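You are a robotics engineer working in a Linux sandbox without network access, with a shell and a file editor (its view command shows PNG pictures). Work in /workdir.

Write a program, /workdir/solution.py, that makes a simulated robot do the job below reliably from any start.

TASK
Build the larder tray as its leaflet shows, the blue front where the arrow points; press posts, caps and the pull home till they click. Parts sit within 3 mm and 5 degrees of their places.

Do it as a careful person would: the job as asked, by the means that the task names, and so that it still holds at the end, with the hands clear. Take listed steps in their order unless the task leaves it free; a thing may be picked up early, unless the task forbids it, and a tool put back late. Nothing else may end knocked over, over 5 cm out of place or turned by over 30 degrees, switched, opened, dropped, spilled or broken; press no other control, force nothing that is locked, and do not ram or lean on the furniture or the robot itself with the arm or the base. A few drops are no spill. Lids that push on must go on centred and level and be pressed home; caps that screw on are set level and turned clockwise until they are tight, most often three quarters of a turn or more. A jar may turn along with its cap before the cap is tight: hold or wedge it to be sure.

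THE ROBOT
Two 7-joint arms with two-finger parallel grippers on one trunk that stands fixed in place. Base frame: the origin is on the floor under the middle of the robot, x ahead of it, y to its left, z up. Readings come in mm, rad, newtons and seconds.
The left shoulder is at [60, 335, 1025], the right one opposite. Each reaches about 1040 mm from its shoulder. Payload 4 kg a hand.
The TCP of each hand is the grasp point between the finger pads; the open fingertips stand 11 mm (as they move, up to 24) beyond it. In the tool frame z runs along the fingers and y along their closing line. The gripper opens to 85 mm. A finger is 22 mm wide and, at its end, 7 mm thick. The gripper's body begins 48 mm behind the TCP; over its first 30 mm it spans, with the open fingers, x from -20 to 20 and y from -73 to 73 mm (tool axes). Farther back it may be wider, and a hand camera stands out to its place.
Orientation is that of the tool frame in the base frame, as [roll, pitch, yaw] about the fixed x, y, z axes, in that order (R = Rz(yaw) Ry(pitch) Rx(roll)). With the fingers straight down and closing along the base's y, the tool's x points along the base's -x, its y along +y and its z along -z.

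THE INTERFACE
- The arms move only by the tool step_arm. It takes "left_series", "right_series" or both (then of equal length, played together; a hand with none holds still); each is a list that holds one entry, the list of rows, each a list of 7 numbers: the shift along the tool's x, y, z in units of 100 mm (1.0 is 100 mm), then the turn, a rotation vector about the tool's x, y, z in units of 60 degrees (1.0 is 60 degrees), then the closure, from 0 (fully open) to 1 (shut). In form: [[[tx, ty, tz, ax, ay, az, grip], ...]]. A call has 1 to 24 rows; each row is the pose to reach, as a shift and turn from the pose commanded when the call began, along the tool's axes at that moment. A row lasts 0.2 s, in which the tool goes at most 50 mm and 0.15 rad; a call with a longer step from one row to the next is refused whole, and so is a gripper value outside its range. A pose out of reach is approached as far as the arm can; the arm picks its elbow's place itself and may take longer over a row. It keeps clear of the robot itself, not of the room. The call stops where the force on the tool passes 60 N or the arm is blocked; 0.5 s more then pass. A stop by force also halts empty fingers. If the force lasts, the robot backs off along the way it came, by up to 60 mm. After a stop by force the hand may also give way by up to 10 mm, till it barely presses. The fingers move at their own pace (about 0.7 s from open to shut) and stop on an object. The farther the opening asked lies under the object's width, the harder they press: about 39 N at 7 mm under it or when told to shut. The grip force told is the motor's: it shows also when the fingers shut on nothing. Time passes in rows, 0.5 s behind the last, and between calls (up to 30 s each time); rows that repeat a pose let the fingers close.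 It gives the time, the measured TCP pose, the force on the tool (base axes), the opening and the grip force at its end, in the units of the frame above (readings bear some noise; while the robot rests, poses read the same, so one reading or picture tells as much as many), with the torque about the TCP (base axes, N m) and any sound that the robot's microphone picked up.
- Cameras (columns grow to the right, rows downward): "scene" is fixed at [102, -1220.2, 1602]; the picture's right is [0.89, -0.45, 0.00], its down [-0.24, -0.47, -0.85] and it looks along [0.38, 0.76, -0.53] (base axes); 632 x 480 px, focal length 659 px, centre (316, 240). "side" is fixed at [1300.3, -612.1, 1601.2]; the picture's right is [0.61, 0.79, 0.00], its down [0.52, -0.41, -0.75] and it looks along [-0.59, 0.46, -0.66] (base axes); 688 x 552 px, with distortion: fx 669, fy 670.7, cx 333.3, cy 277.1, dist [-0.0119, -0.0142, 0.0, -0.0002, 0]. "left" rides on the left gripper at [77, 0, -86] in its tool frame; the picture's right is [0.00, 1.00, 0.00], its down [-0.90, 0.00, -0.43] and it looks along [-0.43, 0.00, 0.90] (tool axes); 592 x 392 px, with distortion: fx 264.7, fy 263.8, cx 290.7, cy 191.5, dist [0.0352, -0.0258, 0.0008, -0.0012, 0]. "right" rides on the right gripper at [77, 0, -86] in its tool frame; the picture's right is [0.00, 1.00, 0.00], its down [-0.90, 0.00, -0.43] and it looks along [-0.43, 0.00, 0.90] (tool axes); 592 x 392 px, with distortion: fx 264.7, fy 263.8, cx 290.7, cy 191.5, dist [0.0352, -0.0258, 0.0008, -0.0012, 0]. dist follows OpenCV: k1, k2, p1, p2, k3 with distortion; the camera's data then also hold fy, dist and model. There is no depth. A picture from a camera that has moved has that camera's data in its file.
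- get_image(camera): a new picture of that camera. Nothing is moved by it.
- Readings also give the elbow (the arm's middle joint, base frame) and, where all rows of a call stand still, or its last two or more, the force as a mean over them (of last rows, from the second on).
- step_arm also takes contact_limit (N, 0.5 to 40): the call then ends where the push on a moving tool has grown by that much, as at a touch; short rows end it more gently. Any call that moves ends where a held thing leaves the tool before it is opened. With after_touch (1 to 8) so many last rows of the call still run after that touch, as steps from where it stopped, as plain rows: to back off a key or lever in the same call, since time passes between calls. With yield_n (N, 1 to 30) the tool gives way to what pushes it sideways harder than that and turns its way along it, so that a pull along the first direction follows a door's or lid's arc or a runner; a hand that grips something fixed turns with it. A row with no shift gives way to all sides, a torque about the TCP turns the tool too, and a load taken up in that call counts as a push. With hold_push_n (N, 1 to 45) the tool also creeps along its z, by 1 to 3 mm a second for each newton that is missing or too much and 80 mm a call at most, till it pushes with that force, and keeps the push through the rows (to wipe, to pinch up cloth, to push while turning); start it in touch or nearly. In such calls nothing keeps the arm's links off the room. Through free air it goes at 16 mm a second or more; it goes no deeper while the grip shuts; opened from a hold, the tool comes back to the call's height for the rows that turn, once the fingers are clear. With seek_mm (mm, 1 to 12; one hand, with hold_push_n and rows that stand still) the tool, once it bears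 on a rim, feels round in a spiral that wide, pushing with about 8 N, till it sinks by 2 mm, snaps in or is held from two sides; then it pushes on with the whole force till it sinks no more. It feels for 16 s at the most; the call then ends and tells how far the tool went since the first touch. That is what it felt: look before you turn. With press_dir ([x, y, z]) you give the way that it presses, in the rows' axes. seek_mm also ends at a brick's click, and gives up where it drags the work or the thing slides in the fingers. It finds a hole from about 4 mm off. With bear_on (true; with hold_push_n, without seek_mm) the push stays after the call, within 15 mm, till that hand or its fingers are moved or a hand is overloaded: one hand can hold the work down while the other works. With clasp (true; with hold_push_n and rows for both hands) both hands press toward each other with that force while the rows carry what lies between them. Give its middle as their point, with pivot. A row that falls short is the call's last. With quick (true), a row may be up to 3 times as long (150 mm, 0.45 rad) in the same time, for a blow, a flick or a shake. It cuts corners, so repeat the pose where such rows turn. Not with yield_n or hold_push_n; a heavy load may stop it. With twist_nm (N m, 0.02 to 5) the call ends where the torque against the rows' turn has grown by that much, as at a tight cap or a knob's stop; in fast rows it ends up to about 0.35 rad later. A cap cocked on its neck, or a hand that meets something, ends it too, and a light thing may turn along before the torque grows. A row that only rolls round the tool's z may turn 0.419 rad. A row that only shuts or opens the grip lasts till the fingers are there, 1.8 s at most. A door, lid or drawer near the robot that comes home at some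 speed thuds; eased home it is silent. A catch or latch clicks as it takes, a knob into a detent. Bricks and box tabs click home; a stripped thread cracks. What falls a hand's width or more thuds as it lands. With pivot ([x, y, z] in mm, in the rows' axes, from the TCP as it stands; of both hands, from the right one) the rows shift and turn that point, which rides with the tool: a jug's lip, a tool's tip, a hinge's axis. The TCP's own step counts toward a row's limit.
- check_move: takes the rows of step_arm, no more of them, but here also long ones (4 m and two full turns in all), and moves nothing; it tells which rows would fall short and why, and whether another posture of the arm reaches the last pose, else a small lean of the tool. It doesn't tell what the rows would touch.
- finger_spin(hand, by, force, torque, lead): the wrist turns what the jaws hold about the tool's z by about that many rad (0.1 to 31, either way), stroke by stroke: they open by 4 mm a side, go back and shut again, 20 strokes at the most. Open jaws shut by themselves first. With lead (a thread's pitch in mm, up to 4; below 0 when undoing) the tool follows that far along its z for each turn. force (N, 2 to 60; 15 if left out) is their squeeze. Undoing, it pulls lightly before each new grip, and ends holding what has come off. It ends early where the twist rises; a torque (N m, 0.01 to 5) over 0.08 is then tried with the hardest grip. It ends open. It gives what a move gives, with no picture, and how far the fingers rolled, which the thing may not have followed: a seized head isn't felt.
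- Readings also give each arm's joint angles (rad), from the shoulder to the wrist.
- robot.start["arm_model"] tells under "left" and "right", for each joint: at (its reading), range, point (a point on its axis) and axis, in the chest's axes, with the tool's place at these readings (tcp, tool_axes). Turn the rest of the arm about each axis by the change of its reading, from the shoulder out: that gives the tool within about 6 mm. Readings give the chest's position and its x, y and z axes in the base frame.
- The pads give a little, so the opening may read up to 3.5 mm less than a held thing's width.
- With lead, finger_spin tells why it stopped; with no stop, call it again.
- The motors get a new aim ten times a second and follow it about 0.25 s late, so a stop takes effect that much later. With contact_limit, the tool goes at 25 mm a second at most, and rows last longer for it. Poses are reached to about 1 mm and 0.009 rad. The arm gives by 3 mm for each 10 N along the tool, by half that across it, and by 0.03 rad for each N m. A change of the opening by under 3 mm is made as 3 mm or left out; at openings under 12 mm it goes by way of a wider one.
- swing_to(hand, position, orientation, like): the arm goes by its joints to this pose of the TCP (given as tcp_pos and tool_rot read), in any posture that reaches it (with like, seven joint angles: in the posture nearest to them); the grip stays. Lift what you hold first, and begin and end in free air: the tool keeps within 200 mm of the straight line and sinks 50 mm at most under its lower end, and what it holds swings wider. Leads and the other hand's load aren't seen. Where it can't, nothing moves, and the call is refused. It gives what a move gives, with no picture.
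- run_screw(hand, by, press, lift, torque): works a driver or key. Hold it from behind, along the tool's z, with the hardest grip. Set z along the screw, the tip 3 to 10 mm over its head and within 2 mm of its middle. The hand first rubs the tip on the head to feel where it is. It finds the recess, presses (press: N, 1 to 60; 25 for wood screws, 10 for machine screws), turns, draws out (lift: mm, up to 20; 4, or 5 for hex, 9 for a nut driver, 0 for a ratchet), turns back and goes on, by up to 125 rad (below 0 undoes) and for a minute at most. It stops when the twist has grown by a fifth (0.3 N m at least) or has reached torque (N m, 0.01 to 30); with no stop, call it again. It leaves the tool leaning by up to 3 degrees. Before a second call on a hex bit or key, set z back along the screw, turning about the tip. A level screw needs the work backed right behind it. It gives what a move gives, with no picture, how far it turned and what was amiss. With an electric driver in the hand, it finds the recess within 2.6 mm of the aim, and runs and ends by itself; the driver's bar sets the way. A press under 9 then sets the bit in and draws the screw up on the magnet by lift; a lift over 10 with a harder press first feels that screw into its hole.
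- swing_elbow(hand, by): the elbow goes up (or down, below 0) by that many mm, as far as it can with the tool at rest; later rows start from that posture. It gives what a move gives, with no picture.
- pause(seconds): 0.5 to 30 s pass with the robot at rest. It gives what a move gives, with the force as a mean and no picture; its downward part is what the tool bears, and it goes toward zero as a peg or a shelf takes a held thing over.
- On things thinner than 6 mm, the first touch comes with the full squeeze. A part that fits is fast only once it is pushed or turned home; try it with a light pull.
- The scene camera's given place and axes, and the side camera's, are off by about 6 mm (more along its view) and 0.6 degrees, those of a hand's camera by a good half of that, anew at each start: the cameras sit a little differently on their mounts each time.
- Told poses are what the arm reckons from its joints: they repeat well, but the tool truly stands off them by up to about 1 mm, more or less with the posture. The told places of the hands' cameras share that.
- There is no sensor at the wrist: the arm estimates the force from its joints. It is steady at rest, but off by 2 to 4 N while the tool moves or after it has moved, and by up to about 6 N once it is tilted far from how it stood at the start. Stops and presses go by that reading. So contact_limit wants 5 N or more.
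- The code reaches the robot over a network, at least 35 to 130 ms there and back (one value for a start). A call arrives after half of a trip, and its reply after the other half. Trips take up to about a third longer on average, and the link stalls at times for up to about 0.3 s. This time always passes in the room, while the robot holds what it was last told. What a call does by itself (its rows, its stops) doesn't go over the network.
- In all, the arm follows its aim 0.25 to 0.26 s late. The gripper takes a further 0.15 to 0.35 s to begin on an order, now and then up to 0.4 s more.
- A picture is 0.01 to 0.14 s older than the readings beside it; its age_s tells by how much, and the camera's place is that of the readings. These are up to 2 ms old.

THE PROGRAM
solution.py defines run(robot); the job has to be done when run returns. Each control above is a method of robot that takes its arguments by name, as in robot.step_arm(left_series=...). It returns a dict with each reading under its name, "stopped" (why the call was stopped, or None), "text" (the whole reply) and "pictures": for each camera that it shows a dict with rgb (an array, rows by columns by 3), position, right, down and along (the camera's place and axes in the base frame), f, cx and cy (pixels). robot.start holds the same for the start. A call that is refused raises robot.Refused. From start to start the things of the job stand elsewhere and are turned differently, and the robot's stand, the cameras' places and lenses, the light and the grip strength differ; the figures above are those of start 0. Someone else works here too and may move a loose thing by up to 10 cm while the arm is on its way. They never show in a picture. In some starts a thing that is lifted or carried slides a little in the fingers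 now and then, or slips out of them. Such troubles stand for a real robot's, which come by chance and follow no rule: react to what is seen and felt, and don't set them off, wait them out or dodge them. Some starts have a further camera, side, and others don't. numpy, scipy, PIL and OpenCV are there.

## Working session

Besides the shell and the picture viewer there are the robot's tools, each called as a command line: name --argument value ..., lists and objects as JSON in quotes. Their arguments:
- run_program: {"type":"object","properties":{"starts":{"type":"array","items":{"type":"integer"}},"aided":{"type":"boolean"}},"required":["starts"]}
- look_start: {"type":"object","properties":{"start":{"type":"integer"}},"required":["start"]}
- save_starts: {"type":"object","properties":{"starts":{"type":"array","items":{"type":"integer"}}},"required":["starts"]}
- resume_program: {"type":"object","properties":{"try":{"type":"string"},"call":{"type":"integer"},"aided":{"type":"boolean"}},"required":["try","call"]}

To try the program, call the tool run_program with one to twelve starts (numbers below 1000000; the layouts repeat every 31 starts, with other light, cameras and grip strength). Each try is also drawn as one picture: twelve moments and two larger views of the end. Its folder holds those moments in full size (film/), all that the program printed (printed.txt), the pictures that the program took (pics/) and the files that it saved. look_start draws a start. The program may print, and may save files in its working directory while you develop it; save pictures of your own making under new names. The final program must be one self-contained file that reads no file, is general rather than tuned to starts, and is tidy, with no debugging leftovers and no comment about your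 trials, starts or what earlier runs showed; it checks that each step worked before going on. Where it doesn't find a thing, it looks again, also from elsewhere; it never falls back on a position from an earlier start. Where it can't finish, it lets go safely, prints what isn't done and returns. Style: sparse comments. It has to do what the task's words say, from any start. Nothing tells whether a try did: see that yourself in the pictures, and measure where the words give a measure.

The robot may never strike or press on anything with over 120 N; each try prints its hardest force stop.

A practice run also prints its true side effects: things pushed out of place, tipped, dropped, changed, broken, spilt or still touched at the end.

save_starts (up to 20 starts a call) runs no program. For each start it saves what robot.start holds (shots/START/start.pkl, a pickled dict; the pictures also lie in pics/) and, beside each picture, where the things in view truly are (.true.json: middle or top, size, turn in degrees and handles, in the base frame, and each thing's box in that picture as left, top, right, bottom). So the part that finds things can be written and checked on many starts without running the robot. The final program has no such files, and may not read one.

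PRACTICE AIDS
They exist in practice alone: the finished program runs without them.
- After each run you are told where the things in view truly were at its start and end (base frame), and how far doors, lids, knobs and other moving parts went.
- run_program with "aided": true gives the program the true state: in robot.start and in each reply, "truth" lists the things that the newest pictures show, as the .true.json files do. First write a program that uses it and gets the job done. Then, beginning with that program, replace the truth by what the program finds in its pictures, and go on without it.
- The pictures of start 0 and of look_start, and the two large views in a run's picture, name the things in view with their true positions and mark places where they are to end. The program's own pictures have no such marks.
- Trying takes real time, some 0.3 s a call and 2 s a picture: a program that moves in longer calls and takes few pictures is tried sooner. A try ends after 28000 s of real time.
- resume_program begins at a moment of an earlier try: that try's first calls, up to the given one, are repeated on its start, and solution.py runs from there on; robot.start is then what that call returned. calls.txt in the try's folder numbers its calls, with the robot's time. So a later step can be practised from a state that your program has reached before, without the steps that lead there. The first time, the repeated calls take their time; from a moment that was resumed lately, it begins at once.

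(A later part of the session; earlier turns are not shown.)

```bash
cd /workdir; cat w/src/a_geo.py; cat w/src/c_arm.py
```

```text
"""Builds the larder tray with two arms, guided by the hand cameras.

Lengths are mm, poses are 4x4 matrices. The kit's frame lies in the middle of the base plate's top,
with y along the arrow. A box is the affine image of the cube [-1, 1]^3.
"""
import copy
import functools
import itertools
import math
import re
from dataclasses import dataclass, replace

import cv2
import numpy as np
from scipy.spatial.transform import Rotation

inv, norm = np.linalg.inv, np.linalg.norm
DEG = math.pi / 180
X, Y, Z = 0, 1, 2
SIGNS = (1, -1)
CUBE = np.array(list(itertools.product(SIGNS, repeat=3)), float)
CUBE_EDGES = np.array([(a, b) for a, b in itertools.combinations(CUBE, 2) if abs(a - b).sum() == 2])


class Setback(Exception):
    """A step did not go as planned."""


# ---------------------------------------------------------------- geometry

def at(x=0.0, y=0.0, z=0.0):
    pose = np.eye(4)
    pose[:3, 3] = x, y, z
    return pose


def turn(axis, degrees):
    pose, i, j = np.eye(4), (axis + 1) % 3, (axis + 2) % 3
    pose[i, i] = pose[j, j] = math.cos(degrees * DEG)
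    pose[j, i] = math.sin(degrees * DEG)
    pose[i, j] = -pose[j, i]
    return pose


def rigid(twist):
    twist = np.array(twist, float)
    pose = np.tile(np.eye(4), twist.shape[:-1] + (1, 1))
    pose[..., :3, :3] = Rotation.from_rotvec(twist[..., 3:]).as_matrix()
    pose[..., :3, 3] = twist[..., :3]
    return pose


def between(a, b):
    """Shift and rotation vector from pose a to pose b, in a's axes."""
    step = inv(a) @ b
    return np.r_[step[:3, 3], Rotation.from_matrix(step[:3, :3]).as_rotvec()]


def apart(a, b):
    step = between(a, b)
    return norm(step[:3]), norm(step[3:]) / DEG


def steps(a, b, mm, degrees):
    distance, angle = apart(a, b)
    count = max(1, math.ceil(distance / mm), math.ceil(angle / degrees))
    return list(a @ rigid(np.outer(np.arange(1, count + 1) / count, between(a, b))))


def about(frame, motion):
    return frame @ motion @ inv(frame)


def apply(pose, points):
    return np.asarray(points, float) @ pose[:3, :3].T + pose[:3, 3]


def unit(vector):
    return np.divide(vector, norm(vector))


def heading(pose):
    return math.atan2(pose[1, 0], pose[0, 0]) / DEG


def levelled(pose, height):
    return at(*pose[:2, 3], height) @ turn(Z, heading(pose))


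def lean(pitch, yaw=0.0):
    """Tool pointing down and, by pitch, towards the bearing yaw, with its camera on top."""
    return turn(Z, yaw) @ turn(Y, -pitch) @ turn(X, 180)


def spread(*values):
    """Three distances and three angles in degrees, as the spread of a twist."""
    return np.array(values, float) * [1, 1, 1, DEG, DEG, DEG]


def boxes(*limits):
    """Boxes from (x0, x1, y0, y1, z0, z1)."""
    spans = np.array(limits, float).reshape(-1, 3, 2)
    return np.array([at(*s.mean(1)) @ np.diag([*abs(s[:, 1] - s[:, 0]) / 2, 1]) for s in spans])


def beam(a, b, half_width, half_depth):
    """Box from a to b; its width lies as nearly along x as it can."""
    a, b = np.array(a, float), np.array(b, float)
    depth = np.cross(b - a, [1, 0, 1e-6])
    width = np.cross(depth, b - a)
    box = at(*(a + b) / 2)
    box[:3, :3] = np.c_[width / norm(width) * half_width, depth / norm(depth) * half_depth, (b - a) / 2]
    return box[None]


def gap(these, those, far=40.0):
    """Least clearance between two sets of boxes, by separating axes; negative where they overlap."""
    offset = those[None, :, :3, 3] - these[:, None, :3, 3]
    extent = abs(these[:, None, :3, :3]).sum(3) + abs(those[None, :, :3, :3]).sum(3)
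    i, j = np.nonzero((abs(offset) - extent).max(2) < far)
    if not len(i):
        return far
    a, b = these[i, :3, :3].transpose(0, 2, 1), those[j, :3, :3].transpose(0, 2, 1)
    axes = np.concatenate([a, b, np.cross(a[:, :, None], b[:, None]).reshape(-1, 9, 3)], 1)
    axes /= np.maximum(norm(axes, axis=2, keepdims=True), 1e-9)
    widths = abs(axes @ np.concatenate([a, b], 1).transpose(0, 2, 1)).sum(2)
    gaps = np.where(widths > 1e-3, abs(axes @ offset[i, j, :, None])[..., 0] - widths, -np.inf)
    return min(far, gaps.max(1).min())


def entry(eye, points, solids, margin):
    """Share of the way from the eye to each point at which it first meets a box, grown by the margin."""
    result = np.full(np.shape(points)[:-1], np.inf)
    for box, back in zip(solids, inv(solids)):
        size = 1 + margin / norm(box[:3, :3], axis=0)
        start = apply(back, eye)
        ray = apply(back, points) - start
        ray[abs(ray) < 1e-9] = 1e-9
        t0, t1 = (-size - start) / ray, (size - start) / ray
        enter, leave = np.minimum(t0, t1).max(-1), np.maximum(t0, t1).min(-1)
        result = np.where((enter < leave) & (leave > 0), np.minimum(result, enter), result)
    return result


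def hidden(eye, points, solids, margin):
    return entry(eye, points, solids, margin) < 1


def within(points, solids):
    return np.any([abs(apply(back, points)).max(-1) < 1 for back in inv(solids)], 0)


def along(segments, spacing):
    """Points on line segments, and their directions."""
    points, directions = [], []
    for a, b in np.array(segments, float):
        length = norm(b - a)
        count = int(max(0, length - 3) / min(spacing, max(2, length / 12))) + 1
        share = 0.5 + (np.arange(count) - (count - 1) / 2) * max(0, length - 3) / max(1, count - 1) / length
        points += list(a + np.outer(share, b - a))
        directions += [(b - a) / length] * count
    return np.array(points), np.array(directions)


def outer_edges(solids, spacing):
    """Points on the convex edges of a union of boxes, and their directions."""
    points, directions = along([edge for box in solids for edge in apply(box, CUBE_EDGES)], spacing)
    convex = within(points[:, None] + 0.05 * CUBE, solids).sum(1) == 2
    return points[convex], directions[convex]


# ---------------------------------------------------------------- the kit

BOARD_TOP, TABLE_TOP = -16, -28
TABLE = np.array([(-222, -594), (210, 594)])    # its free part

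# Colours as warmth and greenness, which TINTS takes from the logarithms of red, green and blue; then brightness.
TINTS = np.array([(0.62, 0.16, -0.78), (-0.78, 1.4, -0.62), (1 / 3, 1 / 3, 1 / 3)])
WOOD, GREY, ORANGE, GREEN, BLUE, BRASS = (0.16, 0), (0, 0), (0.41, 0.05), (-0.11, 0.17), (-0.24, 0.02), (0.54, 0.22)


@dataclass(eq=False)
class Kind:
    solids: np.ndarray
    edges: tuple = None
    top: float = 0        # height of the edge or face that is gripped
    thick: float = 6      # between the jaws
    depths: tuple = ()    # how far the fingers may reach below the top
    offsets: tuple = (0,)
    pitches: range = range(10, 65, 5)
    rolls: tuple = (0,)   # of the hand against the part that its holder allows
    turns: tuple = (0, 180)    # about its height, and
    tumbles: tuple = (0,)      # about its length, after which it looks the same
    gates: tuple = ()     # heights over its seat at which it enters something
    holder: tuple = ()    # the same for its holder
    play: float = 0       # across its last gate, if it may go in leaning
    button: tuple = ()    # where it is pressed home
    bright: bool = False  # its edges run with the brighter side on their right

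    def __post_init__(self):
        self.edges = self.edges or outer_edges(self.solids, 5)
        corners = np.concatenate([apply(box, CUBE) for box in self.solids])
        self.low, self.high = corners.min(0), corners.max(0)
        self.corners = np.where(CUBE > 0, self.high, self.low)
        self.middle, self.half = (self.high + self.low) / 2, (self.high - self.low) / 2

    def turned(self, axis, degrees):
        return about(at(*self.middle), turn(axis, degrees))


def base_outline():
    def square(x, y, half):
        return [(x - half, y - half), (x - half, y + half), (x + half, y + half), (x + half, y - half)]
    g, arm, end = 3.45, 86.5, 146.5
    grooves = [(-g, -end), (-g, -50 - g), (-arm, -50 - g), (-arm, -50 + g), (-g, -50 + g),
               (-g, 50 - g), (-arm, 50 - g), (-arm, 50 + g), (-g, 50 + g), (-g, end)]
    loops = [[(105, -165), (105, 165), (-105, 165), (-105, -165)],
             grooves + [(-x, -y) for x, y in grooves],
             [(-50.3, 81), (-50.3, 107.8), (-59.1, 107.8), (-45, 128.8), (-30.9, 107.8), (-39.7, 107.8), (-39.7, 81)]]
    loops += [square(90 * i, 150 * j, 7.15) for i in SIGNS for j in SIGNS]
    return along([[(*loop[k - 1], 0), (*loop[k], 0)] for loop in loops for k in range(len(loop))], 4)


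def plate(length, height, slots=(), solid=(0, 0), **more):
    """A 6 mm plate; at its slots only the heights within solid remain."""
    cuts = [-length / 2] + [x + side for x in slots for side in (-3.7, 3.7)] + [length / 2]
    pieces = [(a, b, -3, 3, *(solid if k % 2 else (0, height))) for k, (a, b) in enumerate(zip(cuts, cuts[1:]))]
    return Kind(boxes(*pieces), top=height, depths=(26, 20, 15, 12), offsets=(0, -12, 12, -22, 22, -30, 30),
                rolls=(0, -1.5, 1.5), holder=(14,), **more)


BASE = Kind(boxes((-105, 105, -165, 165, BOARD_TOP, 0)), base_outline(), bright=True)
POST = Kind(boxes((-6.7, 6.7, -6.7, 6.7, -10, 0), (-7, 7, -7, 7, 0, 96), (-4, 4, -4, 4, 96, 103),
                  *[(inner * i, 13 * i, inner * j, 13 * j, *heights) for i in SIGNS for j in SIGNS
                    for inner, heights in ((3.9, (0, 80)), (7, (80, 96)))]),
            top=96, thick=26, depths=(37,), turns=(0, 90, 180, 270), gates=(10,), holder=(10,), button=(0, 0, 103))
LONG = plate(292, 50, (-50, 50), (0, 25), gates=(5,))
CROSS = plate(172, 50, (0,), (25, 50), gates=(50, 25, 5))
PANE = plate(284, 58, tumbles=(0, 180), gates=(96, 80), play=2.2)
PANEL = plate(164, 94, tumbles=(0, 180), gates=(96, 80))
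RAIL = Kind(boxes((-142, 142, -6, 6, 0, 12)), top=12, thick=12, depths=(19, 16, 10), offsets=(0, -12, 12, -22, 22),
            rolls=(0, -8, 8), tumbles=(0, 90, 180, 270), gates=(16,), play=1.6)
CAP = Kind(boxes((-13.1, 13.1, -13.1, 13.1, 0, 12)), top=12, thick=27, depths=(10, 7), offsets=(0, -4, 4),
           pitches=range(-60, 61, 10), rolls=(0, -8, 8), turns=(0, 90, 180, 270), gates=(7,), button=(0, 0, 12))
CAP_FLIP = CAP.turned(X, 180)
PULL = Kind(boxes((-14.8, 14.8, -28, 28, 0, 2.5), (-14.8, -12.4, -28, 28, -14, 0), (-5.6, -3.2, -28, 28, -14, 0),
                  (12.4, 14.8, -28, 28, -6.5, 0)),
            top=2.5, thick=56, depths=(16, 13, 10), offsets=(0, -4, 4, -8, 8, -12, 12), turns=(0,),
            gates=(14,), holder=(14,), button=(-8, 0, 2.5))

# name, kind, colour, place in its holder, place in the tray; in the leaflet's order
LEAFLET = [
    *[(f'post {k + 1}', POST, GREY, at(-90, -241 - 56 * k, -3), at(x, y))
      for k, (x, y) in enumerate([(90, 150), (90, -150), (-90, 150), (-90, -150)])],
    ('long divider', LONG, ORANGE, at(-20, 318, -12), at(0, 0, -5) @ turn(Z, 90)),
    ('cross divider 1', CROSS, ORANGE, at(48, -262, -12), at(0, -50, -5)),
    ('cross divider 2', CROSS, ORANGE, at(48, -314, -12), at(0, 50, -5)),
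    ('side pane 1', PANE, GREEN, at(-20, 370, -12), at(90) @ turn(Z, 90)),
    ('side pane 2', PANE, GREEN, at(-20, 420, -12), at(-90) @ turn(Z, 90)),
    ('back panel', PANEL, GREY, at(48, -366, -12), at(0, -150)),
    ('front panel', PANEL, BLUE, at(48, -418, -12), at(0, 150)),
    ('rail 1', RAIL, GREY, at(-20, 265, -4), at(90, 0, 80) @ turn(Z, 90)),
    ('rail 2', RAIL, GREY, at(-20, 217, -4), at(-90, 0, 80) @ turn(Z, 90)),
    *[(f'cap {k + 1}', CAP, GREY, None, at(x, y, 96))
      for k, (x, y) in enumerate([(90, 150), (90, -150), (-90, 150), (-90, -150)])],
    ('pull', PULL, BRASS, at(44, -206, 8) @ turn(Z, 90), at(0, 159, 94) @ turn(Z, 90)),
]

BOARD = (-183, 143, -447, 447, TABLE_TOP, BOARD_TOP)
FIXTURES = Kind(boxes(
    (-232, 500, -900, 900, -70, TABLE_TOP), BOARD,
    (215, 480, -330, 330, TABLE_TOP, 250),    # the leaflet on its stand
    (-108, -72, -431, -219, BOARD_TOP, -3), (9, 79, -218, -212, BOARD_TOP, 8),
    *[(x - 6, x + 6, 201, 282, BOARD_TOP, -4) for x in (-105, 65)],
    *[(home[0, 3] + 0.6 * i * kind.high[X] - 9, home[0, 3] + 0.6 * i * kind.high[X] + 9,
       home[1, 3] + 3.5 * j, home[1, 3] + 13.5 * j, BOARD_TOP, 2)
      for _, kind, _, home, _ in LEAFLET if kind.thick == 6 for i in SIGNS for j in SIGNS],
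    *[(x * i, 117 * i, y * j, 178 * j, BOARD_TOP, -5) for i in SIGNS for j in SIGNS for x, y in ((74, 168), (107, 138))],
), edges=((), ()))


@dataclass(eq=False)
class Thing:
    name: str
    kind: Kind
    colour: tuple = GREY
    home: np.ndarray = None    # in its holder, and
    seat: np.ndarray = None    # in the tray, both in the kit's frame
    pose: np.ndarray = None
    done: bool = False

    @property
    def solids(self):
        return self.pose @ self.kind.solids

    @property
    def centre(self):
        return apply(self.pose, self.kind.middle)

    def near(self, frame, place):
        return place is not None and norm(apply(frame @ place, self.kind.middle) - self.centre) < 8


def assembly(parts):
    """The base plate with these parts in their seats, as one piece."""
    pieces = [(BASE, at()), *((part.kind, part.seat) for part in parts)]
    edges = [(apply(seat, kind.edges[0]), kind.edges[1] @ seat[:3, :3].T) for kind, seat in pieces]
    return Kind(np.concatenate([seat @ kind.solids for kind, seat in pieces]), tuple(map(np.concatenate, zip(*edges))))


# ---------------------------------------------------------------- the arms

UPPER_ARM, FOREARM, HAND, REACH = 420.8, 314.4, 309.5, 728
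SHOULDER_STIFFNESS = 6e5    # N mm / rad
PARK_JOINTS = [0, 0.12, 0, 1.92, 0, 0.66, 0]


def tip(opening):
    """How far the fingertips stand beyond the TCP."""
    return math.sqrt(57.5 ** 2 - (opening / 2 - 5.7) ** 2) - 33


@functools.lru_cache(None)
def hand_solids(opening):
    """The hand's boxes in the tool frame; the last one holds the camera."""
    h, t = opening / 2, tip(opening)
    swing = math.acos((h - 5.7) / 57.5) - 56.8 * DEG
    solids = []
    for s in SIGNS:
        knuckle, joint = (0, s * (30.6 + 31.7 * math.cos(swing)), 31.7 * math.sin(swing) - 83.5), (0, s * (h + 25.5), t - 49)
        solids += [boxes((-11, 11, s * h, s * (h + 8), t - 38, t)),
                   beam((0, s * (h + 7), t - 4), joint, 9, 6), beam(joint, knuckle, 14, 7),
                   beam((0, s * (h + 7.5), t - 38), (0, s * 13, -78), 20, 7), beam(knuckle, (0, s * 30, -84), 8, 9)]
    return np.concatenate(solids + [boxes(
        (-20, 20, -43, 43, -100, -48), (-39, 39, -27, 27, -200, -85), (-27, 27, -39, 39, -200, -85),
        (-46, 46, -46, 46, -350, -200), (30, 76, -47, 47, -168, -138), (35, 103, -14, 14, -118, -79))])


def upward(tool):
    """The way up in the plane of the finger pads."""
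    return unit([0, 0, 1] - tool[Z, Y] * tool[:3, Y])


def shifted(tool, way, distance):
    return at(*distance * way) @ tool


def aimed(target, distance, orientation):
    """Tool pose that shows the target a little above the picture's middle, clear of the fingers."""
    return at(*(target - apply(orientation @ CAMERA, [0, -0.1 * distance, distance]))) @ orientation


class Link:
    """Calls the robot's controls and listens for clicks."""

    def __init__(self, robot):
        self.robot, self.start, self.clicked = robot, robot.start, False

    def __call__(self, control, **arguments):
        try:
            reply = getattr(self.robot, control)(**arguments)
        except self.robot.Refused as refusal:
            raise Setback(f'{control} was refused: {refusal}') from None
        self.clicked |= bool(re.search('heard:.*(snap|click)', reply['text']))
        return reply


class Arm:
    def __init__(self, robot, name):
        self.robot, self.name = robot, name
        self.side = 1 if name == 'left' else -1
        self.chest, self.model = at(*robot.start['chest position']), robot.start['arm_model'][name]
        self.shoulder = apply(self.chest, [*self.model['point'][0][:2], self.model['point'][1][2]])
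        self.park = at(self.shoulder[0] + 420, self.shoulder[1] + 160 * self.side, self.shoulder[2] + 20) @ lean(25)
        self.eye = np.zeros_like(EYE_SPREAD)
        self.closure = 0.0
        self.load = self.hold = self.grip = None    # the held part, its measured pose in the tool frame, the planned grip
        self.read(robot.start)
        self.aim = self.pose
        self.mount = apply(inv(self.told), robot.start['pictures'][name]['position'])

    def read(self, reply):
        self.told = at(*reply[f'{self.name}_tcp_pos'])
        self.told[:3, :3] = Rotation.from_euler('xyz', reply[f'{self.name}_tool_rot']).as_matrix()
        self.opening = float(np.clip(reply[f'{self.name}_opening'], 0, 85))
        self.joints = np.array(reply[f'{self.name}_joint angles'])
        self.elbow = np.array(reply[f'{self.name}_elbow'])
        self.skew = rigid(self.jacobian(self.told) @ self.eye[ZEROS])    # of the true tool against the told one
        self.pose = self.told @ self.skew
        if self.load:
            self.load.pose = self.pose @ self.hold

    def jacobian(self, frame):
        """How a frame on the hand shifts and turns with each joint, in its own axes."""
        link, columns = inv(frame) @ self.chest, []
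        for angle, point, axis in zip(self.joints - self.model['at'], self.model['point'], np.array(self.model['axis'])):
            columns.append([*np.cross(apply(link, point), link[:3, :3] @ axis), *link[:3, :3] @ axis])
            link = link @ about(at(*point), rigid(np.r_[0, 0, 0, angle * axis]))
        return np.transpose(columns)

    def hand(self, tool=None, opening=None):
        return (self.pose if tool is None else tool) @ hand_solids(round(self.opening if opening is None else opening))

    def body(self, tool):
        held = [tool @ self.hold @ self.load.kind.solids] if self.load else []
        return np.concatenate([self.hand(tool), *held])

    def links(self, tool=None):
        """Boxes of the upper arm and forearm, as they stand or as they would for a tool pose."""
        elbow = self.elbow if tool is None else self.elbow_for(tool)
        wrist = apply(self.pose if tool is None else tool, [0, 0, -HAND])
        return np.concatenate([beam(self.shoulder, elbow, 55, 55), beam(elbow, wrist, 50, 50)])

    def whole(self, tool):
        return np.concatenate([self.body(tool), self.links(tool)])

    def stretch(self, tool):
        return tool[:3, 3] - HAND * tool[:3, 2] - self.shoulder

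    def elbow_for(self, tool):
        line = self.stretch(tool)
        length = min(norm(line), REACH)
        line /= norm(line)
        up = np.array([0, 0, 1]) - line[Z] * line
        out = (UPPER_ARM ** 2 - FOREARM ** 2 + length ** 2) / (2 * length)
        return self.shoulder + out * line + math.sqrt(max(0, UPPER_ARM ** 2 - out ** 2)) * up / norm(up)

    def reaches(self, tool):
        return 290 < norm(self.stretch(tool)) <= REACH

    def strain(self, tool):
        """How far the wrist must bend upward, bend in all, and twist, in degrees."""
        line = self.stretch(tool)
        fore = (self.shoulder + line - self.elbow_for(tool)) / FOREARM
        hinge = np.array([-line[Y], line[X], 0]) / math.hypot(line[X], line[Y])
        local = np.array([np.cross(fore, hinge), -hinge, fore]) @ tool[:3, :3]
        return (math.asin(np.clip(local[0, 2], -1, 1)) / DEG, math.acos(np.clip(local[2, 2], -1, 1)) / DEG,
                abs(math.atan2(local[1, 0] - local[0, 1], local[0, 0] + local[1, 1])) / DEG)

    def easy(self, tool):
        return self.reaches(tool) and not self.excess(tool, (50, 108, 125))

    def excess(self, tool, limits):
        return max(0, norm(self.stretch(tool)) - REACH) + np.maximum(0, np.subtract(self.strain(tool), limits)).sum()

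    def effort(self, tool):
        raised, _, twist = self.strain(tool)
        slant = math.acos(np.clip(-tool[Z, Z], -1, 1)) / DEG
        return 0.15 * max(0, raised + 10) + 0.15 * max(0, twist - 45) + 0.8 * max(0, slant - 52)

    def drawn_in(self, tool):
        """The pose, shifted level towards the shoulder as far as needed to be in reach."""
        line = self.stretch(tool)
        excess = max(0, 1 - math.sqrt(max(0, REACH ** 2 - line[Z] ** 2)) / math.hypot(line[X], line[Y]))
        return at(*-excess * line[:2]) @ tool

    def sunk(self, tool, force):
        """The pose to aim at for a downward push at this one: the arm gives way about its shoulder."""
        x, y = tool[:2, 3] - self.shoulder[:2]
        frame = at(*self.shoulder) @ turn(Z, math.atan2(y, x) / DEG)
        return about(frame, turn(Y, force * math.hypot(x, y) / SHOULDER_STIFFNESS / DEG)) @ tool

    def series(self, poses):
        shifts = [between(self.aim @ inv(self.skew), pose @ inv(self.skew)) for pose in poses]
        rows = [[*map(float, shift / spread(100, 100, 100, 60, 60, 60)), self.closure] for shift in shifts]
        return {f'{self.name}_series': [rows]}

    def can_follow(self, poses, alone=False):
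        text = self.robot('check_move', **self.series(poses[::-math.ceil(len(poses) / 24)][::-1]))['text']
        if alone and 'meet the other arm' in text:
            return True
        shortfalls = re.findall(r'short by ([\d.]+) mm and ([\d.]+) rad', text)
        return 'at its end' not in text and all(float(mm) < 3 and float(rad) < 0.02 for mm, rad in shortfalls)

    def tangled(self):
        return self.joints[5] < 0 or (abs(self.joints[[2, 4, 6]]) > [1.3, 1.1, 2.2]).any()

    def move(self, *poses, speed=40, rest=1, touching=False, **options):
        """Goes through the poses in straight lines. Returns True if a contact limit ended the move."""
        rows = [row for a, b in zip((self.aim, *poses), poses) for row in steps(a, b, speed, 8.2)]
        rows += rows[-1:] * rest
        while rows:
            chunk, skew = rows[:24], self.skew
            reply = self.robot('step_arm', **self.series(chunk), **options)
            self.read(reply)
            end, *rows = [row @ inv(skew) @ self.skew for row in rows[len(chunk) - 1:]]
            short = 'out of reach' in reply['text'] and apart(self.pose, end)[0] > 1.5
            self.aim = self.pose if reply['stopped'] or short else end
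            if self.load and (self.opening < 1.5 or 'left the tool' in reply['text']):
                name, self.load = self.load.name, None
                raise Setback(f'{name} slipped out of the fingers')
            if reply['stopped'] and 'contact_limit' in options:
                return True
            if reply['stopped'] or short:
                raise Setback(f'the {self.name} arm was stopped ({reply["stopped"] or "out of reach"})')
        if rest and not touching:
            # The robot's own aim is not told: follow it through the readings, averaging out joint friction.
            distance, angle = apart(self.aim, self.pose)
            self.aim = self.aim @ rigid(between(self.aim, self.pose) * (1 if distance > 1.5 or angle > 0.5 else 0.4))
        return False

    def jaws(self, opening):
        self.closure = float(np.clip(1 - opening / 85, 0, 1))
        self.move(self.aim, rest=0)
        if abs(self.opening - opening) > 3:
            self.move(self.aim, rest=2, touching=True)

    def take(self, part, grip):
        """Shuts the jaws on the part; tells whether they hold it."""
        self.jaws(0)
        if -3.5 < self.opening - grip.width < 1.5 + 0.4 * abs(grip.roll):
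            self.load, self.hold, self.grip = part, inv(grip.pose), grip
            part.pose = self.pose @ self.hold
        else:
            self.jaws(grip.opening)
        return bool(self.load)

    def let_go(self, way=None):
        self.load = None
        self.jaws(self.opening + 9.5)
        self.move(self.drawn_in(shifted(self.aim, upward(self.aim) if way is None else way, 50)), speed=15)

    def swing_home(self):
        orientation = Rotation.from_matrix(self.park[:3, :3]).as_euler('xyz')
        self.read(self.robot('swing_to', hand=self.name, position=self.park[:3, 3].tolist(),
                             orientation=orientation.tolist(), like=PARK_JOINTS))
        self.aim = self.pose
```

```bash
cd /workdir; cat w/src/b_vis.py
```

```text
# ---------------------------------------------------------------- vision

CAMERA = at(77, 0, -86) @ turn(Y, -25.5) @ turn(Z, 90)
VIEW_SPREAD = spread(0.4, 0.4, 0.4, 0.06, 0.06, 0.06)
EYE_SPREAD = np.r_[spread(4, 4, 4, 0.6, 0.6, 0.6), 0.006, 0.7, 0.7, [0.13 * DEG] * 7]
MOUNT, ZOOM, CENTRE, ZEROS = slice(6), 6, slice(7, 9), slice(9, 16)    # the entries of an arm's eye
EDGE_NOISE = 0.7


class View:
    """A hand camera's picture. The arm's eye corrects its mount, its lens and the joints' zeros, error this one pose."""

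    def __init__(self, arm, picture, hands):
        self.arm, self.lens, self.hands = arm, picture, hands
        self.image = np.asarray(picture['rgb'], np.float32)
        self.told = at(*picture['position'])
        axes = np.array([picture['right'], picture['down'], picture['along']], float).T
        self.told[:3, :3] = Rotation.from_matrix(axes).as_matrix()
        self.jacobian, self.error = arm.jacobian(self.told), np.zeros(6)

    def imagined(self, tool, hands):
        other = copy.copy(self)
        other.told, other.hands = tool @ CAMERA, hands
        return other

    @property
    def pose(self):
        return self.told @ rigid(self.error + self.jacobian @ self.arm.eye[ZEROS]) @ rigid(self.arm.eye[MOUNT])

    def project(self, points):
        local = apply(inv(self.pose), points)
        depth = np.maximum(local[..., 2], 0.6 * np.hypot(local[..., 0], local[..., 1]) + 1e-3)
        x, y = local[..., 0] / depth, local[..., 1] / depth
        k1, k2, p1, p2, k3 = self.lens.get('dist', np.zeros(5))
        r2 = x * x + y * y
        radial = 1 + r2 * (k1 + r2 * (k2 + r2 * k3))
        u = (x * radial + 2 * p1 * x * y + p2 * (r2 + 2 * x * x)) * self.lens['f']
        v = (y * radial + 2 * p2 * x * y + p1 * (r2 + 2 * y * y)) * self.lens.get('fy', self.lens['f'])
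        return np.stack([u, v], -1) * (1 + self.arm.eye[ZOOM]) + self.arm.eye[CENTRE] + [self.lens['cx'], self.lens['cy']]

    def inside(self, points):
        pixels = self.project(points)
        return ((pixels > 4) & (pixels < np.array(self.image.shape[1::-1]) - 5)).all(-1)

    def sees(self, points, solids):
        eye = self.pose[:3, 3]
        return self.inside(points) & ~hidden(eye, points, self.hands, 2) & ~hidden(eye, points, solids, 0.7)

    def sample(self, pixels, image=None, smooth=cv2.INTER_LINEAR):
        grid = pixels.reshape(len(pixels), -1, 2).astype(np.float32)
        values = cv2.remap(self.image if image is None else image, grid, None, smooth)
        return values.reshape(pixels.shape[:-1] + (-1,))

    def colour(self, points):
        return self.sample(self.project(points))

    def normals(self, points, directions):
        tangent = self.project(points + 0.1 * directions) - self.project(points)
        return np.stack([tangent[..., 1], -tangent[..., 0]], -1) / (norm(tangent, axis=-1, keepdims=True) + 1e-9)

    def pulls(self, points, normals):
        """Pixels that each edge moves along its normal for a millimetre along x, y and z."""
        pixels = self.project(points)
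        return np.stack([((self.project(points + 0.01 * e) - pixels) * normals).sum(1) * 100 for e in np.eye(3)], 1)

    def visible(self, thing, solids):
        """The thing's edge points that this picture shows, and their directions, in its own frame."""
        points, directions = thing.kind.edges
        world = apply(thing.pose, points)
        shown = self.sees(world, solids) & ~hidden(self.pose[:3, 3], world, thing.solids, -0.02)
        rays = apply(inv(thing.pose), self.pose[:3, 3]) - points
        shown &= abs((rays * directions).sum(1)) < 0.985 * norm(rays, axis=1)
        return points[shown], directions[shown]

    def find_edges(self, points, normals, radius, signed):
        """Distance along each normal to the likeliest edge, in pixels, and that edge's contrast."""
        span = np.arange(-radius - 1, radius + 1.01, 0.25)
        tangents = normals[:, ::-1] * [-1, 1]
        grid = (self.project(points)[:, None, None] + span[:, None, None] * normals[:, None, None]
                + np.array([-1, 0, 1])[:, None] * tangents[:, None, None])
        profile = self.sample(grid, smooth=cv2.INTER_CUBIC).mean(2)
        change = profile[:, 4:] - profile[:, :-4]
        slope = np.maximum(change.mean(2), 0) if signed else norm(change, axis=2) / math.sqrt(3)
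        before, here, after, span = slope[:, :-2], slope[:, 1:-1], slope[:, 2:], span[3:-3]
        score = np.where((here >= before) & (here > after), np.sqrt(here) * np.exp(-(span / radius) ** 2), 0)
        best = np.arange(len(points)), score.argmax(1)
        bend = np.minimum(before[best] - 2 * here[best] + after[best], -1e-6)
        found = score[best] > 0
        return (span[best[1]] + 0.125 * (before[best] - after[best]) / bend) * found, here[best] * found


def wrench(points, pulls, frame):
    local = pulls @ frame[:3, :3]
    return np.c_[local, np.cross(apply(inv(frame), points), local)]


def adjust(views, groups, solids, radii, calibrate=False):
    """Fits the edges of things in the views and returns the share of each thing's edges that match.

    A group is (things that move as one, a frame, their spread in it); solids(thing) may hide a thing.
    """
    arms = list(dict.fromkeys(view.arm for view in views)) if calibrate else []
    blocks = ([([view], view.error, VIEW_SPREAD) for view in views] + [([arm], arm.eye, EYE_SPREAD) for arm in arms]
              + [(things, np.zeros(6), np.maximum(sigma, 1e-6)) for things, _, sigma in groups])
    ends = np.cumsum([len(value) for _, value, _ in blocks])
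    slot = {owner: slice(end - len(value), end) for (owners, value, _), end in zip(blocks, ends) for owner in owners}
    state, sigma = (np.concatenate([block[k] for block in blocks]) for k in (1, 2))
    frames = {thing: frame for things, frame, _ in groups for thing in things}
    first = {thing: thing.pose for thing in frames}
    for k, radius in enumerate(np.repeat(radii, 2)):
        if k % 6 == 0:
            shown = {(view, thing): view.visible(thing, solids(thing)) for view in views for thing in frames}
        normal, right = np.diag(sigma ** -2), -state / sigma ** 2
        matches = {thing: [] for thing in frames}
        for (view, thing), (points, directions) in shown.items():
            if not len(points):
                continue
            points = apply(thing.pose, points)
            normals = view.normals(points, directions @ thing.pose[:3, :3].T)
            offsets, contrast = view.find_edges(points, normals, radius, thing.kind.bright)
            pulls = view.pulls(points, normals)
            rows = np.zeros((len(points), len(state)))
            rows[:, slot[view]] = -wrench(points, pulls, view.pose)
            rows[:, slot[thing]] = wrench(points, pulls, frames[thing])
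            if calibrate:
                zoom = ((view.project(points) - [view.lens['cx'], view.lens['cy']]) * normals).sum(1)
                rows[:, slot[view.arm]] = np.c_[rows[:, slot[view]], zoom, normals, rows[:, slot[view]] @ view.jacobian]
            weight = contrast ** 2 / (contrast ** 2 + 36) / (1 + (offsets / (radius / 4)) ** 2) / EDGE_NOISE ** 2
            normal += rows.T @ (rows * weight[:, None])
            right += rows.T @ (offsets * weight)
            matches[thing] += list((abs(offsets) < 0.7) & (contrast > 3))
        state = state + np.linalg.solve(normal, right)
        for view in views:
            view.error = state[slot[view]]
        for arm in arms:
            arm.eye = state[slot[arm]]
        for thing, frame in frames.items():
            thing.pose = about(frame, rigid(state[slot[thing]])) @ first[thing]
    return {thing: sum(hits) / (len(hits) + 5) for thing, hits in matches.items()}


def doubt(views, thing, solids):
    """How far off the thing's corners may be after a fit in these views."""
    normal = np.diag(spread(5, 5, 5, 5, 5, 5) ** -2)
    for view in views:
        points, directions = view.visible(thing, solids)
        points = apply(thing.pose, points)
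        rows = wrench(points, view.pulls(points, view.normals(points, directions @ thing.pose[:3, :3].T)), thing.pose)
        normal += rows.T @ rows / EDGE_NOISE ** 2
    rows = wrench(np.repeat(thing.kind.corners, 3, 0), np.tile(np.eye(3), (8, 1)), np.eye(4))
    return math.sqrt(np.trace(rows @ inv(normal) @ rows.T) / 8)


def search(views, thing, solids, frame, sigma, rounds=6):
    """Moves the thing, within its spread, to where its edges lie best on those of the pictures."""
    rng = np.random.default_rng(0)
    evidence = []
    for view in views:
        points, directions = view.visible(thing, solids)
        if len(points):
            keep = rng.permutation(len(points))[:220]
            points = apply(thing.pose, points[keep])
            normals = view.normals(points, directions[keep] @ thing.pose[:3, :3].T)
            soft = cv2.GaussianBlur(view.image, None, 0.6)
            slopes = [cv2.Sobel(soft, cv2.CV_32F, dx, 1 - dx, scale=0.125) for dx in (1, 0)]
            evidence.append((view, points, normals.astype(np.float32), slopes))
    best = np.zeros(6)
    for k in range(rounds):
        tries = best + rng.normal(size=(600, 6)) * (rng.random((600, 6)) < (0.8, 0.4)[k % 2]) * (1.2, 0.8, 0.3)[k % 3]
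        tries[0] = best
        motions = about(frame, rigid(tries * sigma))
        score = -0.4 * (tries ** 2).sum(1)
        for view, points, normals, slopes in evidence:
            pixels = view.project(points @ motions[:, :3, :3].transpose(0, 2, 1) + motions[:, None, :3, 3])
            slope = sum(view.sample(pixels, slopes[c]) * normals[:, c, None] for c in (0, 1))
            slope = np.maximum(slope.mean(2), 0) if thing.kind.bright else norm(slope, axis=2) / math.sqrt(3)
            score += (slope / (slope + 8)).sum(1)
        best = tries[score.argmax()]
    thing.pose = about(frame, rigid(best * sigma)) @ thing.pose


def slide(views, thing, solids):
    """Shifts a long thing along its length if its ends match better there, which its long edges cannot tell."""
    start = thing.pose

    def score(shift):
        thing.pose = start @ at(shift)
        total = 3 * min(0, gap(thing.solids, solids, 0) + 2) - (shift / 20) ** 2
        for view in views:
            points, directions = view.visible(thing, solids)
            across = abs(directions[:, X]) < 0.5
            if across.any():
                points = apply(thing.pose, points[across])
                offsets, contrast = view.find_edges(points, view.normals(points, directions[across] @ start[:3, :3].T), 1.5, False)
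                total += (contrast / (contrast + 10) * (abs(offsets) < 0.9) - 0.25).sum()
        return total

    shift = max(range(-40, 41), key=score) if thing.kind.half[X] > 40 else 0
    thing.pose = start @ at(shift) if abs(shift) > 2 else start
    return abs(shift) > 2


def plan_view(view, frame, xs, ys):
    """The picture as seen from straight above the frame's xy plane (rows along x), and its points."""
    points = apply(frame, np.stack([*np.meshgrid(xs, ys, indexing='ij'), np.zeros((len(xs), len(ys)))], -1))
    return view.colour(points), points


def blueness(rgb):
    return (rgb[..., 2] - rgb[..., 0]) / (rgb[..., 2] + rgb[..., 0] + 10)


def guess_base(view):
    """Rough pose of the white plate, from its outline and its arrow."""
    best, span = (-1, None), np.arange(-220, 221, 4.0)
    x, y = np.meshgrid(span, span, indexing='ij')
    for height in (738, 768, 798):
        image, points = plan_view(view, at(z=height), np.arange(280, 1150, 4.0), np.arange(-800, 800, 4.0))
        white = image.min(2)
        for yaw in range(-90, 90, 5):
            c, s = math.cos(yaw * DEG), math.sin(yaw * DEG)
            outside = np.maximum(abs(c * x + s * y) - 105, abs(c * y - s * x) - 165)
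            inner, rim = (outside < 0) & (outside > -40), (outside > 0) & (outside < 25)
            score = cv2.filter2D(white, -1, (inner / inner.sum() - rim / rim.sum()).astype(np.float32))
            peak = np.unravel_index(score.argmax(), score.shape)
            if score[peak] > best[0]:
                best = score[peak], at(*points[peak]) @ turn(Z, yaw)
    arrow = [(x, y, 0) for x in range(-65, -24, 4) for y in range(75, 136, 4)]
    return max((best[1], best[1] @ turn(Z, 180)), key=lambda pose: blueness(view.colour(apply(pose, arrow))).std())


def greyness(view, frame):
    """Per pixel: 0 for the colour of the wood, 1 for the grey of the gripper and the caps."""
    tint = blueness(cv2.GaussianBlur(view.image, None, 0.8))
    wood = apply(frame, [(x, y, TABLE_TOP) for x in range(-215, 200, 10) for y in range(-590, 591, 10)])
    warm = np.percentile(view.sample(view.project(wood[view.inside(wood)]), tint), 25)
    grey = max(np.median(tint[-len(tint) // 10:]), warm + 0.12)
    return np.clip((tint - warm) / (grey - warm), 0, 1).astype(np.float32)


def grey_spots(view, frame, solids):
    """Places on the table where the picture shows something grey of about a cap's size."""
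    _, points = plan_view(view, frame @ at(z=TABLE_TOP), *(np.arange(*span, 2.0) for span in TABLE.T))
    rays = view.pose[:3, 3] - points
    points = points + rays / rays[..., Z:] * (BOARD_TOP - TABLE_TOP + 4)
    mask = (view.sample(view.project(points), greyness(view, frame))[..., 0] > 0.55) & view.inside(points)
    mask[mask] = view.sees(points[mask], solids)
    count, labels = cv2.connectedComponents(cv2.morphologyEx(mask.astype(np.uint8), cv2.MORPH_OPEN, np.ones((5, 5))))
    blobs = [points[labels == k] for k in range(1, count)]
    return [blob.mean(0) for blob in blobs if len(blob) > 50 and np.ptp(blob, axis=0).max() < 90]


def guess_cap(views, spot, frame):
    """Pose of a cap-shaped box near the spot that is grey within and whose edges lie on those of the pictures."""
    rng, half, faces = np.random.default_rng(0), CAP.half, CUBE_EDGES.mean(1)
    points = (faces[:, None] + np.linspace(-0.8, 0.8, 5)[:, None] * (CUBE_EDGES[:, :1] - faces[:, None])) * half
    greys = [greyness(view, frame) for view in views]
    poses = at(*spot) @ rigid(np.c_[rng.normal(size=(20000, 3)) * 5, Rotation.random(20000, random_state=0).as_rotvec()])
    for size in np.geomspace(1, 0.06, 14):
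        axes, centres, score = poses[:, :3, :3], poses[:, :3, 3], 0
        for view, grey in zip(views, greys):
            pixels = view.project(np.einsum('nij,epj->nepi', axes, points) + centres[:, None, None])
            middle = view.project(centres[:, None, None])
            shown = (np.einsum('nji,nj->ni', axes, view.pose[:3, 3] - centres)[:, None] * faces > half).any(2)
            tangent = pixels[:, :, -1:] - pixels[:, :, :1]
            length = norm(tangent, axis=-1) + 1e-6
            soft = cv2.GaussianBlur(np.log(view.image.mean(2) + 15), None, 0.6 + 2 * size)
            slope = view.sample(pixels, np.dstack(np.gradient(soft)) * np.float32(1.1 + 2 * size))
            slope = abs(slope[..., 1] * tangent[..., 1] - slope[..., 0] * tangent[..., 0]) / length
            score += ((slope / (slope + 0.04) - 0.3) * length * shown[..., None]).sum((1, 2)) / 1500
            score += np.minimum(view.sample(middle + 0.88 * (pixels - middle), grey), 0.7).mean((1, 2, 3))
        best = poses[np.argsort(-score)[:max(10, int(300 * size))]]
        shake = rigid(rng.normal(size=(3000, 6)) * spread(2.5, 2.5, 2.5, 12, 12, 12) * size)
        poses = np.concatenate([best, best[rng.integers(len(best), size=3000)] @ shake])
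    return poses[0] @ at(z=-half[Z])


def right_way_up(views, pose):
    """The cap's pose or its flipped one, by whether the face that is seen best has the hole."""
    def facing(pair):
        eye = apply(inv(pair[1]), pair[0].pose[:3, 3])
        return eye[Z] / norm(eye)
    view, pose = max(itertools.product(views, (pose, pose @ CAP_FLIP)), key=facing)
    face = view.colour(apply(pose, [[(x, y, CAP.top) for x in range(-7, 8)] for y in range(-7, 8)])).mean(2)
    dark, usual = np.percentile(cv2.blur(face, (2, 2)), (6, 70))
    return pose @ CAP_FLIP if dark < 0.75 * usual else pose


def skin(half, count=60):
    """Points spread over the faces of a box, and their normals, each as long as its share of the area."""
    points, normals, areas = [], [], 4 * half.prod() / half
    for axis, sign in itertools.product((X, Y, Z), SIGNS):
        order = np.arange(max(3, int(count * areas[axis] / areas.sum()))) + 0.5
        face = np.full((len(order), 3), float(sign))
        face[:, [k for k in np.argsort(-half) if k != axis]] = 2 * np.c_[order / len(order), order * 0.618 % 1] - 1
        points += list(face * half)
        normals += [np.eye(3)[axis] * sign * areas[axis] / len(order)] * len(order)
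    return np.array(points), np.array(normals)


def likelihood(colours, usual, scatter):
    return -np.log(scatter).sum() - 3.5 * np.log1p((((colours - usual) / scatter) ** 2).sum(-1) / 4)


class Clues:
    """A picture without its distortion, rated for a lost part: where its colour fits better than the known things'."""
    FOCAL, HALF = 170, np.float32([200, 132])

    def __init__(self, view, part, frame, things):
        self.kind, self.eye, self.back = part.kind, view.pose[:3, 3], inv(view.pose).astype(np.float32)
        u, v = np.meshgrid(*(np.arange(-half, half + 1) / self.FOCAL for half in self.HALF))
        rays = apply(view.pose, np.dstack([u, v, np.ones(u.shape)]))
        colours = np.log(view.sample(view.project(rays), cv2.GaussianBlur(view.image, None, 0.6)) + 8) @ TINTS.T
        depths = np.array([entry(self.eye, rays, thing.solids, 0) for thing in things])
        depth = np.minimum(depths.min(0), 1e4)
        hits = apply(inv(frame), self.eye + (rays - self.eye) * depth[..., None])
        valid = view.inside(rays) & (entry(self.eye, rays, view.hands, 2) > depth)
        valid &= ((hits[..., :2] > TABLE[0]) & (hits[..., :2] < TABLE[1])).all(2)
        wood = valid & (hits[..., Z] < BOARD_TOP + 0.1)
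        bare = valid if part.pose is None else valid & (entry(self.eye, rays, part.solids, 8) > depth)
        light = np.median(colours[wood & bare], 0) - [*WOOD, 0.15]

        def painted(colour):
            return light + [*colour, 0], np.array([0.07, 0.025, 0.5]) + 0.1 * norm(colour)

        def plain(region):
            usual = np.median(colours[region], 0)
            return usual, np.hypot(1.5 * np.median(abs(colours[region] - usual), 0), [0.015, 0.01, 0.15])

        floors = [valid & (abs(hits[..., Z] - level) < 0.1) for level in (TABLE_TOP, BOARD_TOP, 0)]
        floors = [floor for floor in floors if (floor & bare).sum() > 1500]
        rest = valid & ~np.any(floors, 0)
        regions = [(floor, plain(floor & bare)) for floor in floors] + [(rest & wood, painted(WOOD))]
        regions += [(rest & ~wood & (own == depth), painted(thing.colour)) for thing, own in zip(things, depths)]
        known = np.full(u.shape, -99.0)
        for region, model in regions:
            near = cv2.dilate(region.astype(np.uint8), np.ones((3, 3))) > 0
            known[near] = np.maximum(known[near], likelihood(colours[near], *model))
        self.odds = valid * np.tanh((likelihood(colours, *painted(part.colour)) - known) / 4)
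        self.depth = valid * depth
        down, right = np.gradient(colours * [1, 0.5, 0.5], axis=(0, 1))
        lines = np.dstack([(right ** 2 - down ** 2).sum(2), 2 * (right * down).sum(2)])    # at twice their angle
        strength = np.sqrt(norm(lines, axis=2, keepdims=True) + 1e-12)
        self.lines = lines / strength / (strength + 0.02)

    def lookup(self, image, points, blur):
        """The blurred image at the points, whether they are in sight, their pixels and their depth."""
        local = points.astype(np.float32) @ self.back[:3, :3].T + self.back[:3, 3]
        depth = np.maximum(local[..., Z], 20)
        pixels = np.clip(local[..., :2] / depth[..., None] * self.FOCAL + self.HALF, 0, 2 * self.HALF)
        values = cv2.remap(cv2.GaussianBlur(image.astype(np.float32), None, blur), pixels, None, cv2.INTER_LINEAR)
        column, row = np.rint(pixels).astype(int).transpose(2, 0, 1)
        return values, depth < self.depth[row, column] + 2 + 2 * blur, pixels, depth

    def rate(self, poses, blur):
        """For a box of the part's size at each pose: the odds within it, the lines round it, and its area."""
        axes, centres, half, faces = poses[:, :3, :3], poses[:, :3, 3], self.kind.half, CUBE_EDGES.mean(1)
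        eye = np.einsum('nji,nj->ni', axes, self.eye - centres)
        points, normals = skin(half)
        odds, shown, _, depth = self.lookup(self.odds, points @ axes.transpose(0, 2, 1) + centres[:, None], blur)
        area = shown * np.maximum(eye @ normals.T - (points * normals).sum(1), 0) * self.FOCAL ** 2 / np.maximum(depth, 120) ** 3
        points = (faces + np.linspace(-0.85, 0.85, 7)[:, None, None] * (CUBE_EDGES[:, 0] - faces)).reshape(-1, 3) * half
        lines, shown, pixels, _ = self.lookup(self.lines, points @ axes.transpose(0, 2, 1) + centres[:, None], blur)
        du, dv = np.tile(pixels[:, -12:] - pixels[:, :12], (7, 1)).transpose(2, 0, 1)
        length = np.hypot(du, dv) + 1e-3
        match = (lines[..., 0] * (dv ** 2 - du ** 2) - 2 * lines[..., 1] * du * dv) / length - 0.1 * length
        shown &= np.tile((eye[:, None] * faces > half).any(2), 7)
        return np.array([(odds * area).sum(1), (match * shown).sum(1) / 7, area.sum(1)])


def guess_part(clues, frame, solids, likely):
    """Pose of the box that best explains the clues without being buried in other things."""
    rng, kind = np.random.default_rng(0), clues[0].kind
    grid = np.stack(np.meshgrid(*(np.arange(*span, 4) for span in TABLE.T), [TABLE_TOP], indexing='ij'), -1)[:, :, 0]
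    fall = entry(apply(frame, [0, 0, 1e5]), apply(frame, grid), solids, 0)
    ground = TABLE_TOP + 1e5 * (1 - np.minimum(fall, 1))
    props, ground = cv2.dilate(ground, np.ones((7, 7))), cv2.erode(ground, np.ones((2, 2)))
    points = apply(frame, rng.uniform([*TABLE[0], TABLE_TOP], [*TABLE[1], 120], (600, 600, 3)))
    odds = sum(np.multiply(*clue.lookup(clue.odds, points, 2)[:2]) for clue in clues)
    anchors = points.reshape(-1, 3)[np.argsort(-odds.ravel())[:1500]].repeat(8, 0)
    poses = rigid(np.c_[anchors, Rotation.random(len(anchors), random_state=0).as_rotvec()])
    poses = poses @ rigid(rng.uniform(-1, 1, (len(poses), 6)) * [*kind.half, 0, 0, 0])
    stride = np.r_[np.maximum(8, kind.half / 5), np.minimum(0.44, 20 / np.sqrt(kind.half @ kind.half - kind.half ** 2))]
    for size in np.geomspace(1, 0.05, 22):
        blur, poses = 0.4 + 2.5 * size, np.concatenate([poses, np.array(likely) @ at(*kind.middle)])
        inside, round_it, _ = sum(clue.rate(poses, blur) for clue in clues)
        local = inv(frame) @ poses
        local = skin(kind.half)[0] @ local[:, :3, :3].transpose(0, 2, 1) + local[:, None, :3, 3]
        i, j = np.clip((local[..., :2] - TABLE[0]) / 4 + 0.5, 0, np.array(ground.shape) - 1).astype(int).transpose(2, 0, 1)
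        buried = np.clip(ground[i, j] - local[..., Z] - 2 * blur, 0, 10).mean(1)
        afloat = np.maximum(0, (local[..., Z] - props[i, j]).min(1) - 3 - 5 * blur)
        score = (inside + 2 * (1 + blur) * round_it) * np.exp(-buried / 2 - afloat / 15)
        best = poses[np.argsort(-score)[:int(250 * size)]]
        shake = rigid(rng.normal(size=(2000, 6)) * (rng.random((2000, 6)) < 0.6) * stride * size)
        poses = np.concatenate([best, best[rng.integers(len(best), size=2000)] @ shake])
    return poses[0] @ at(*-kind.middle)
```

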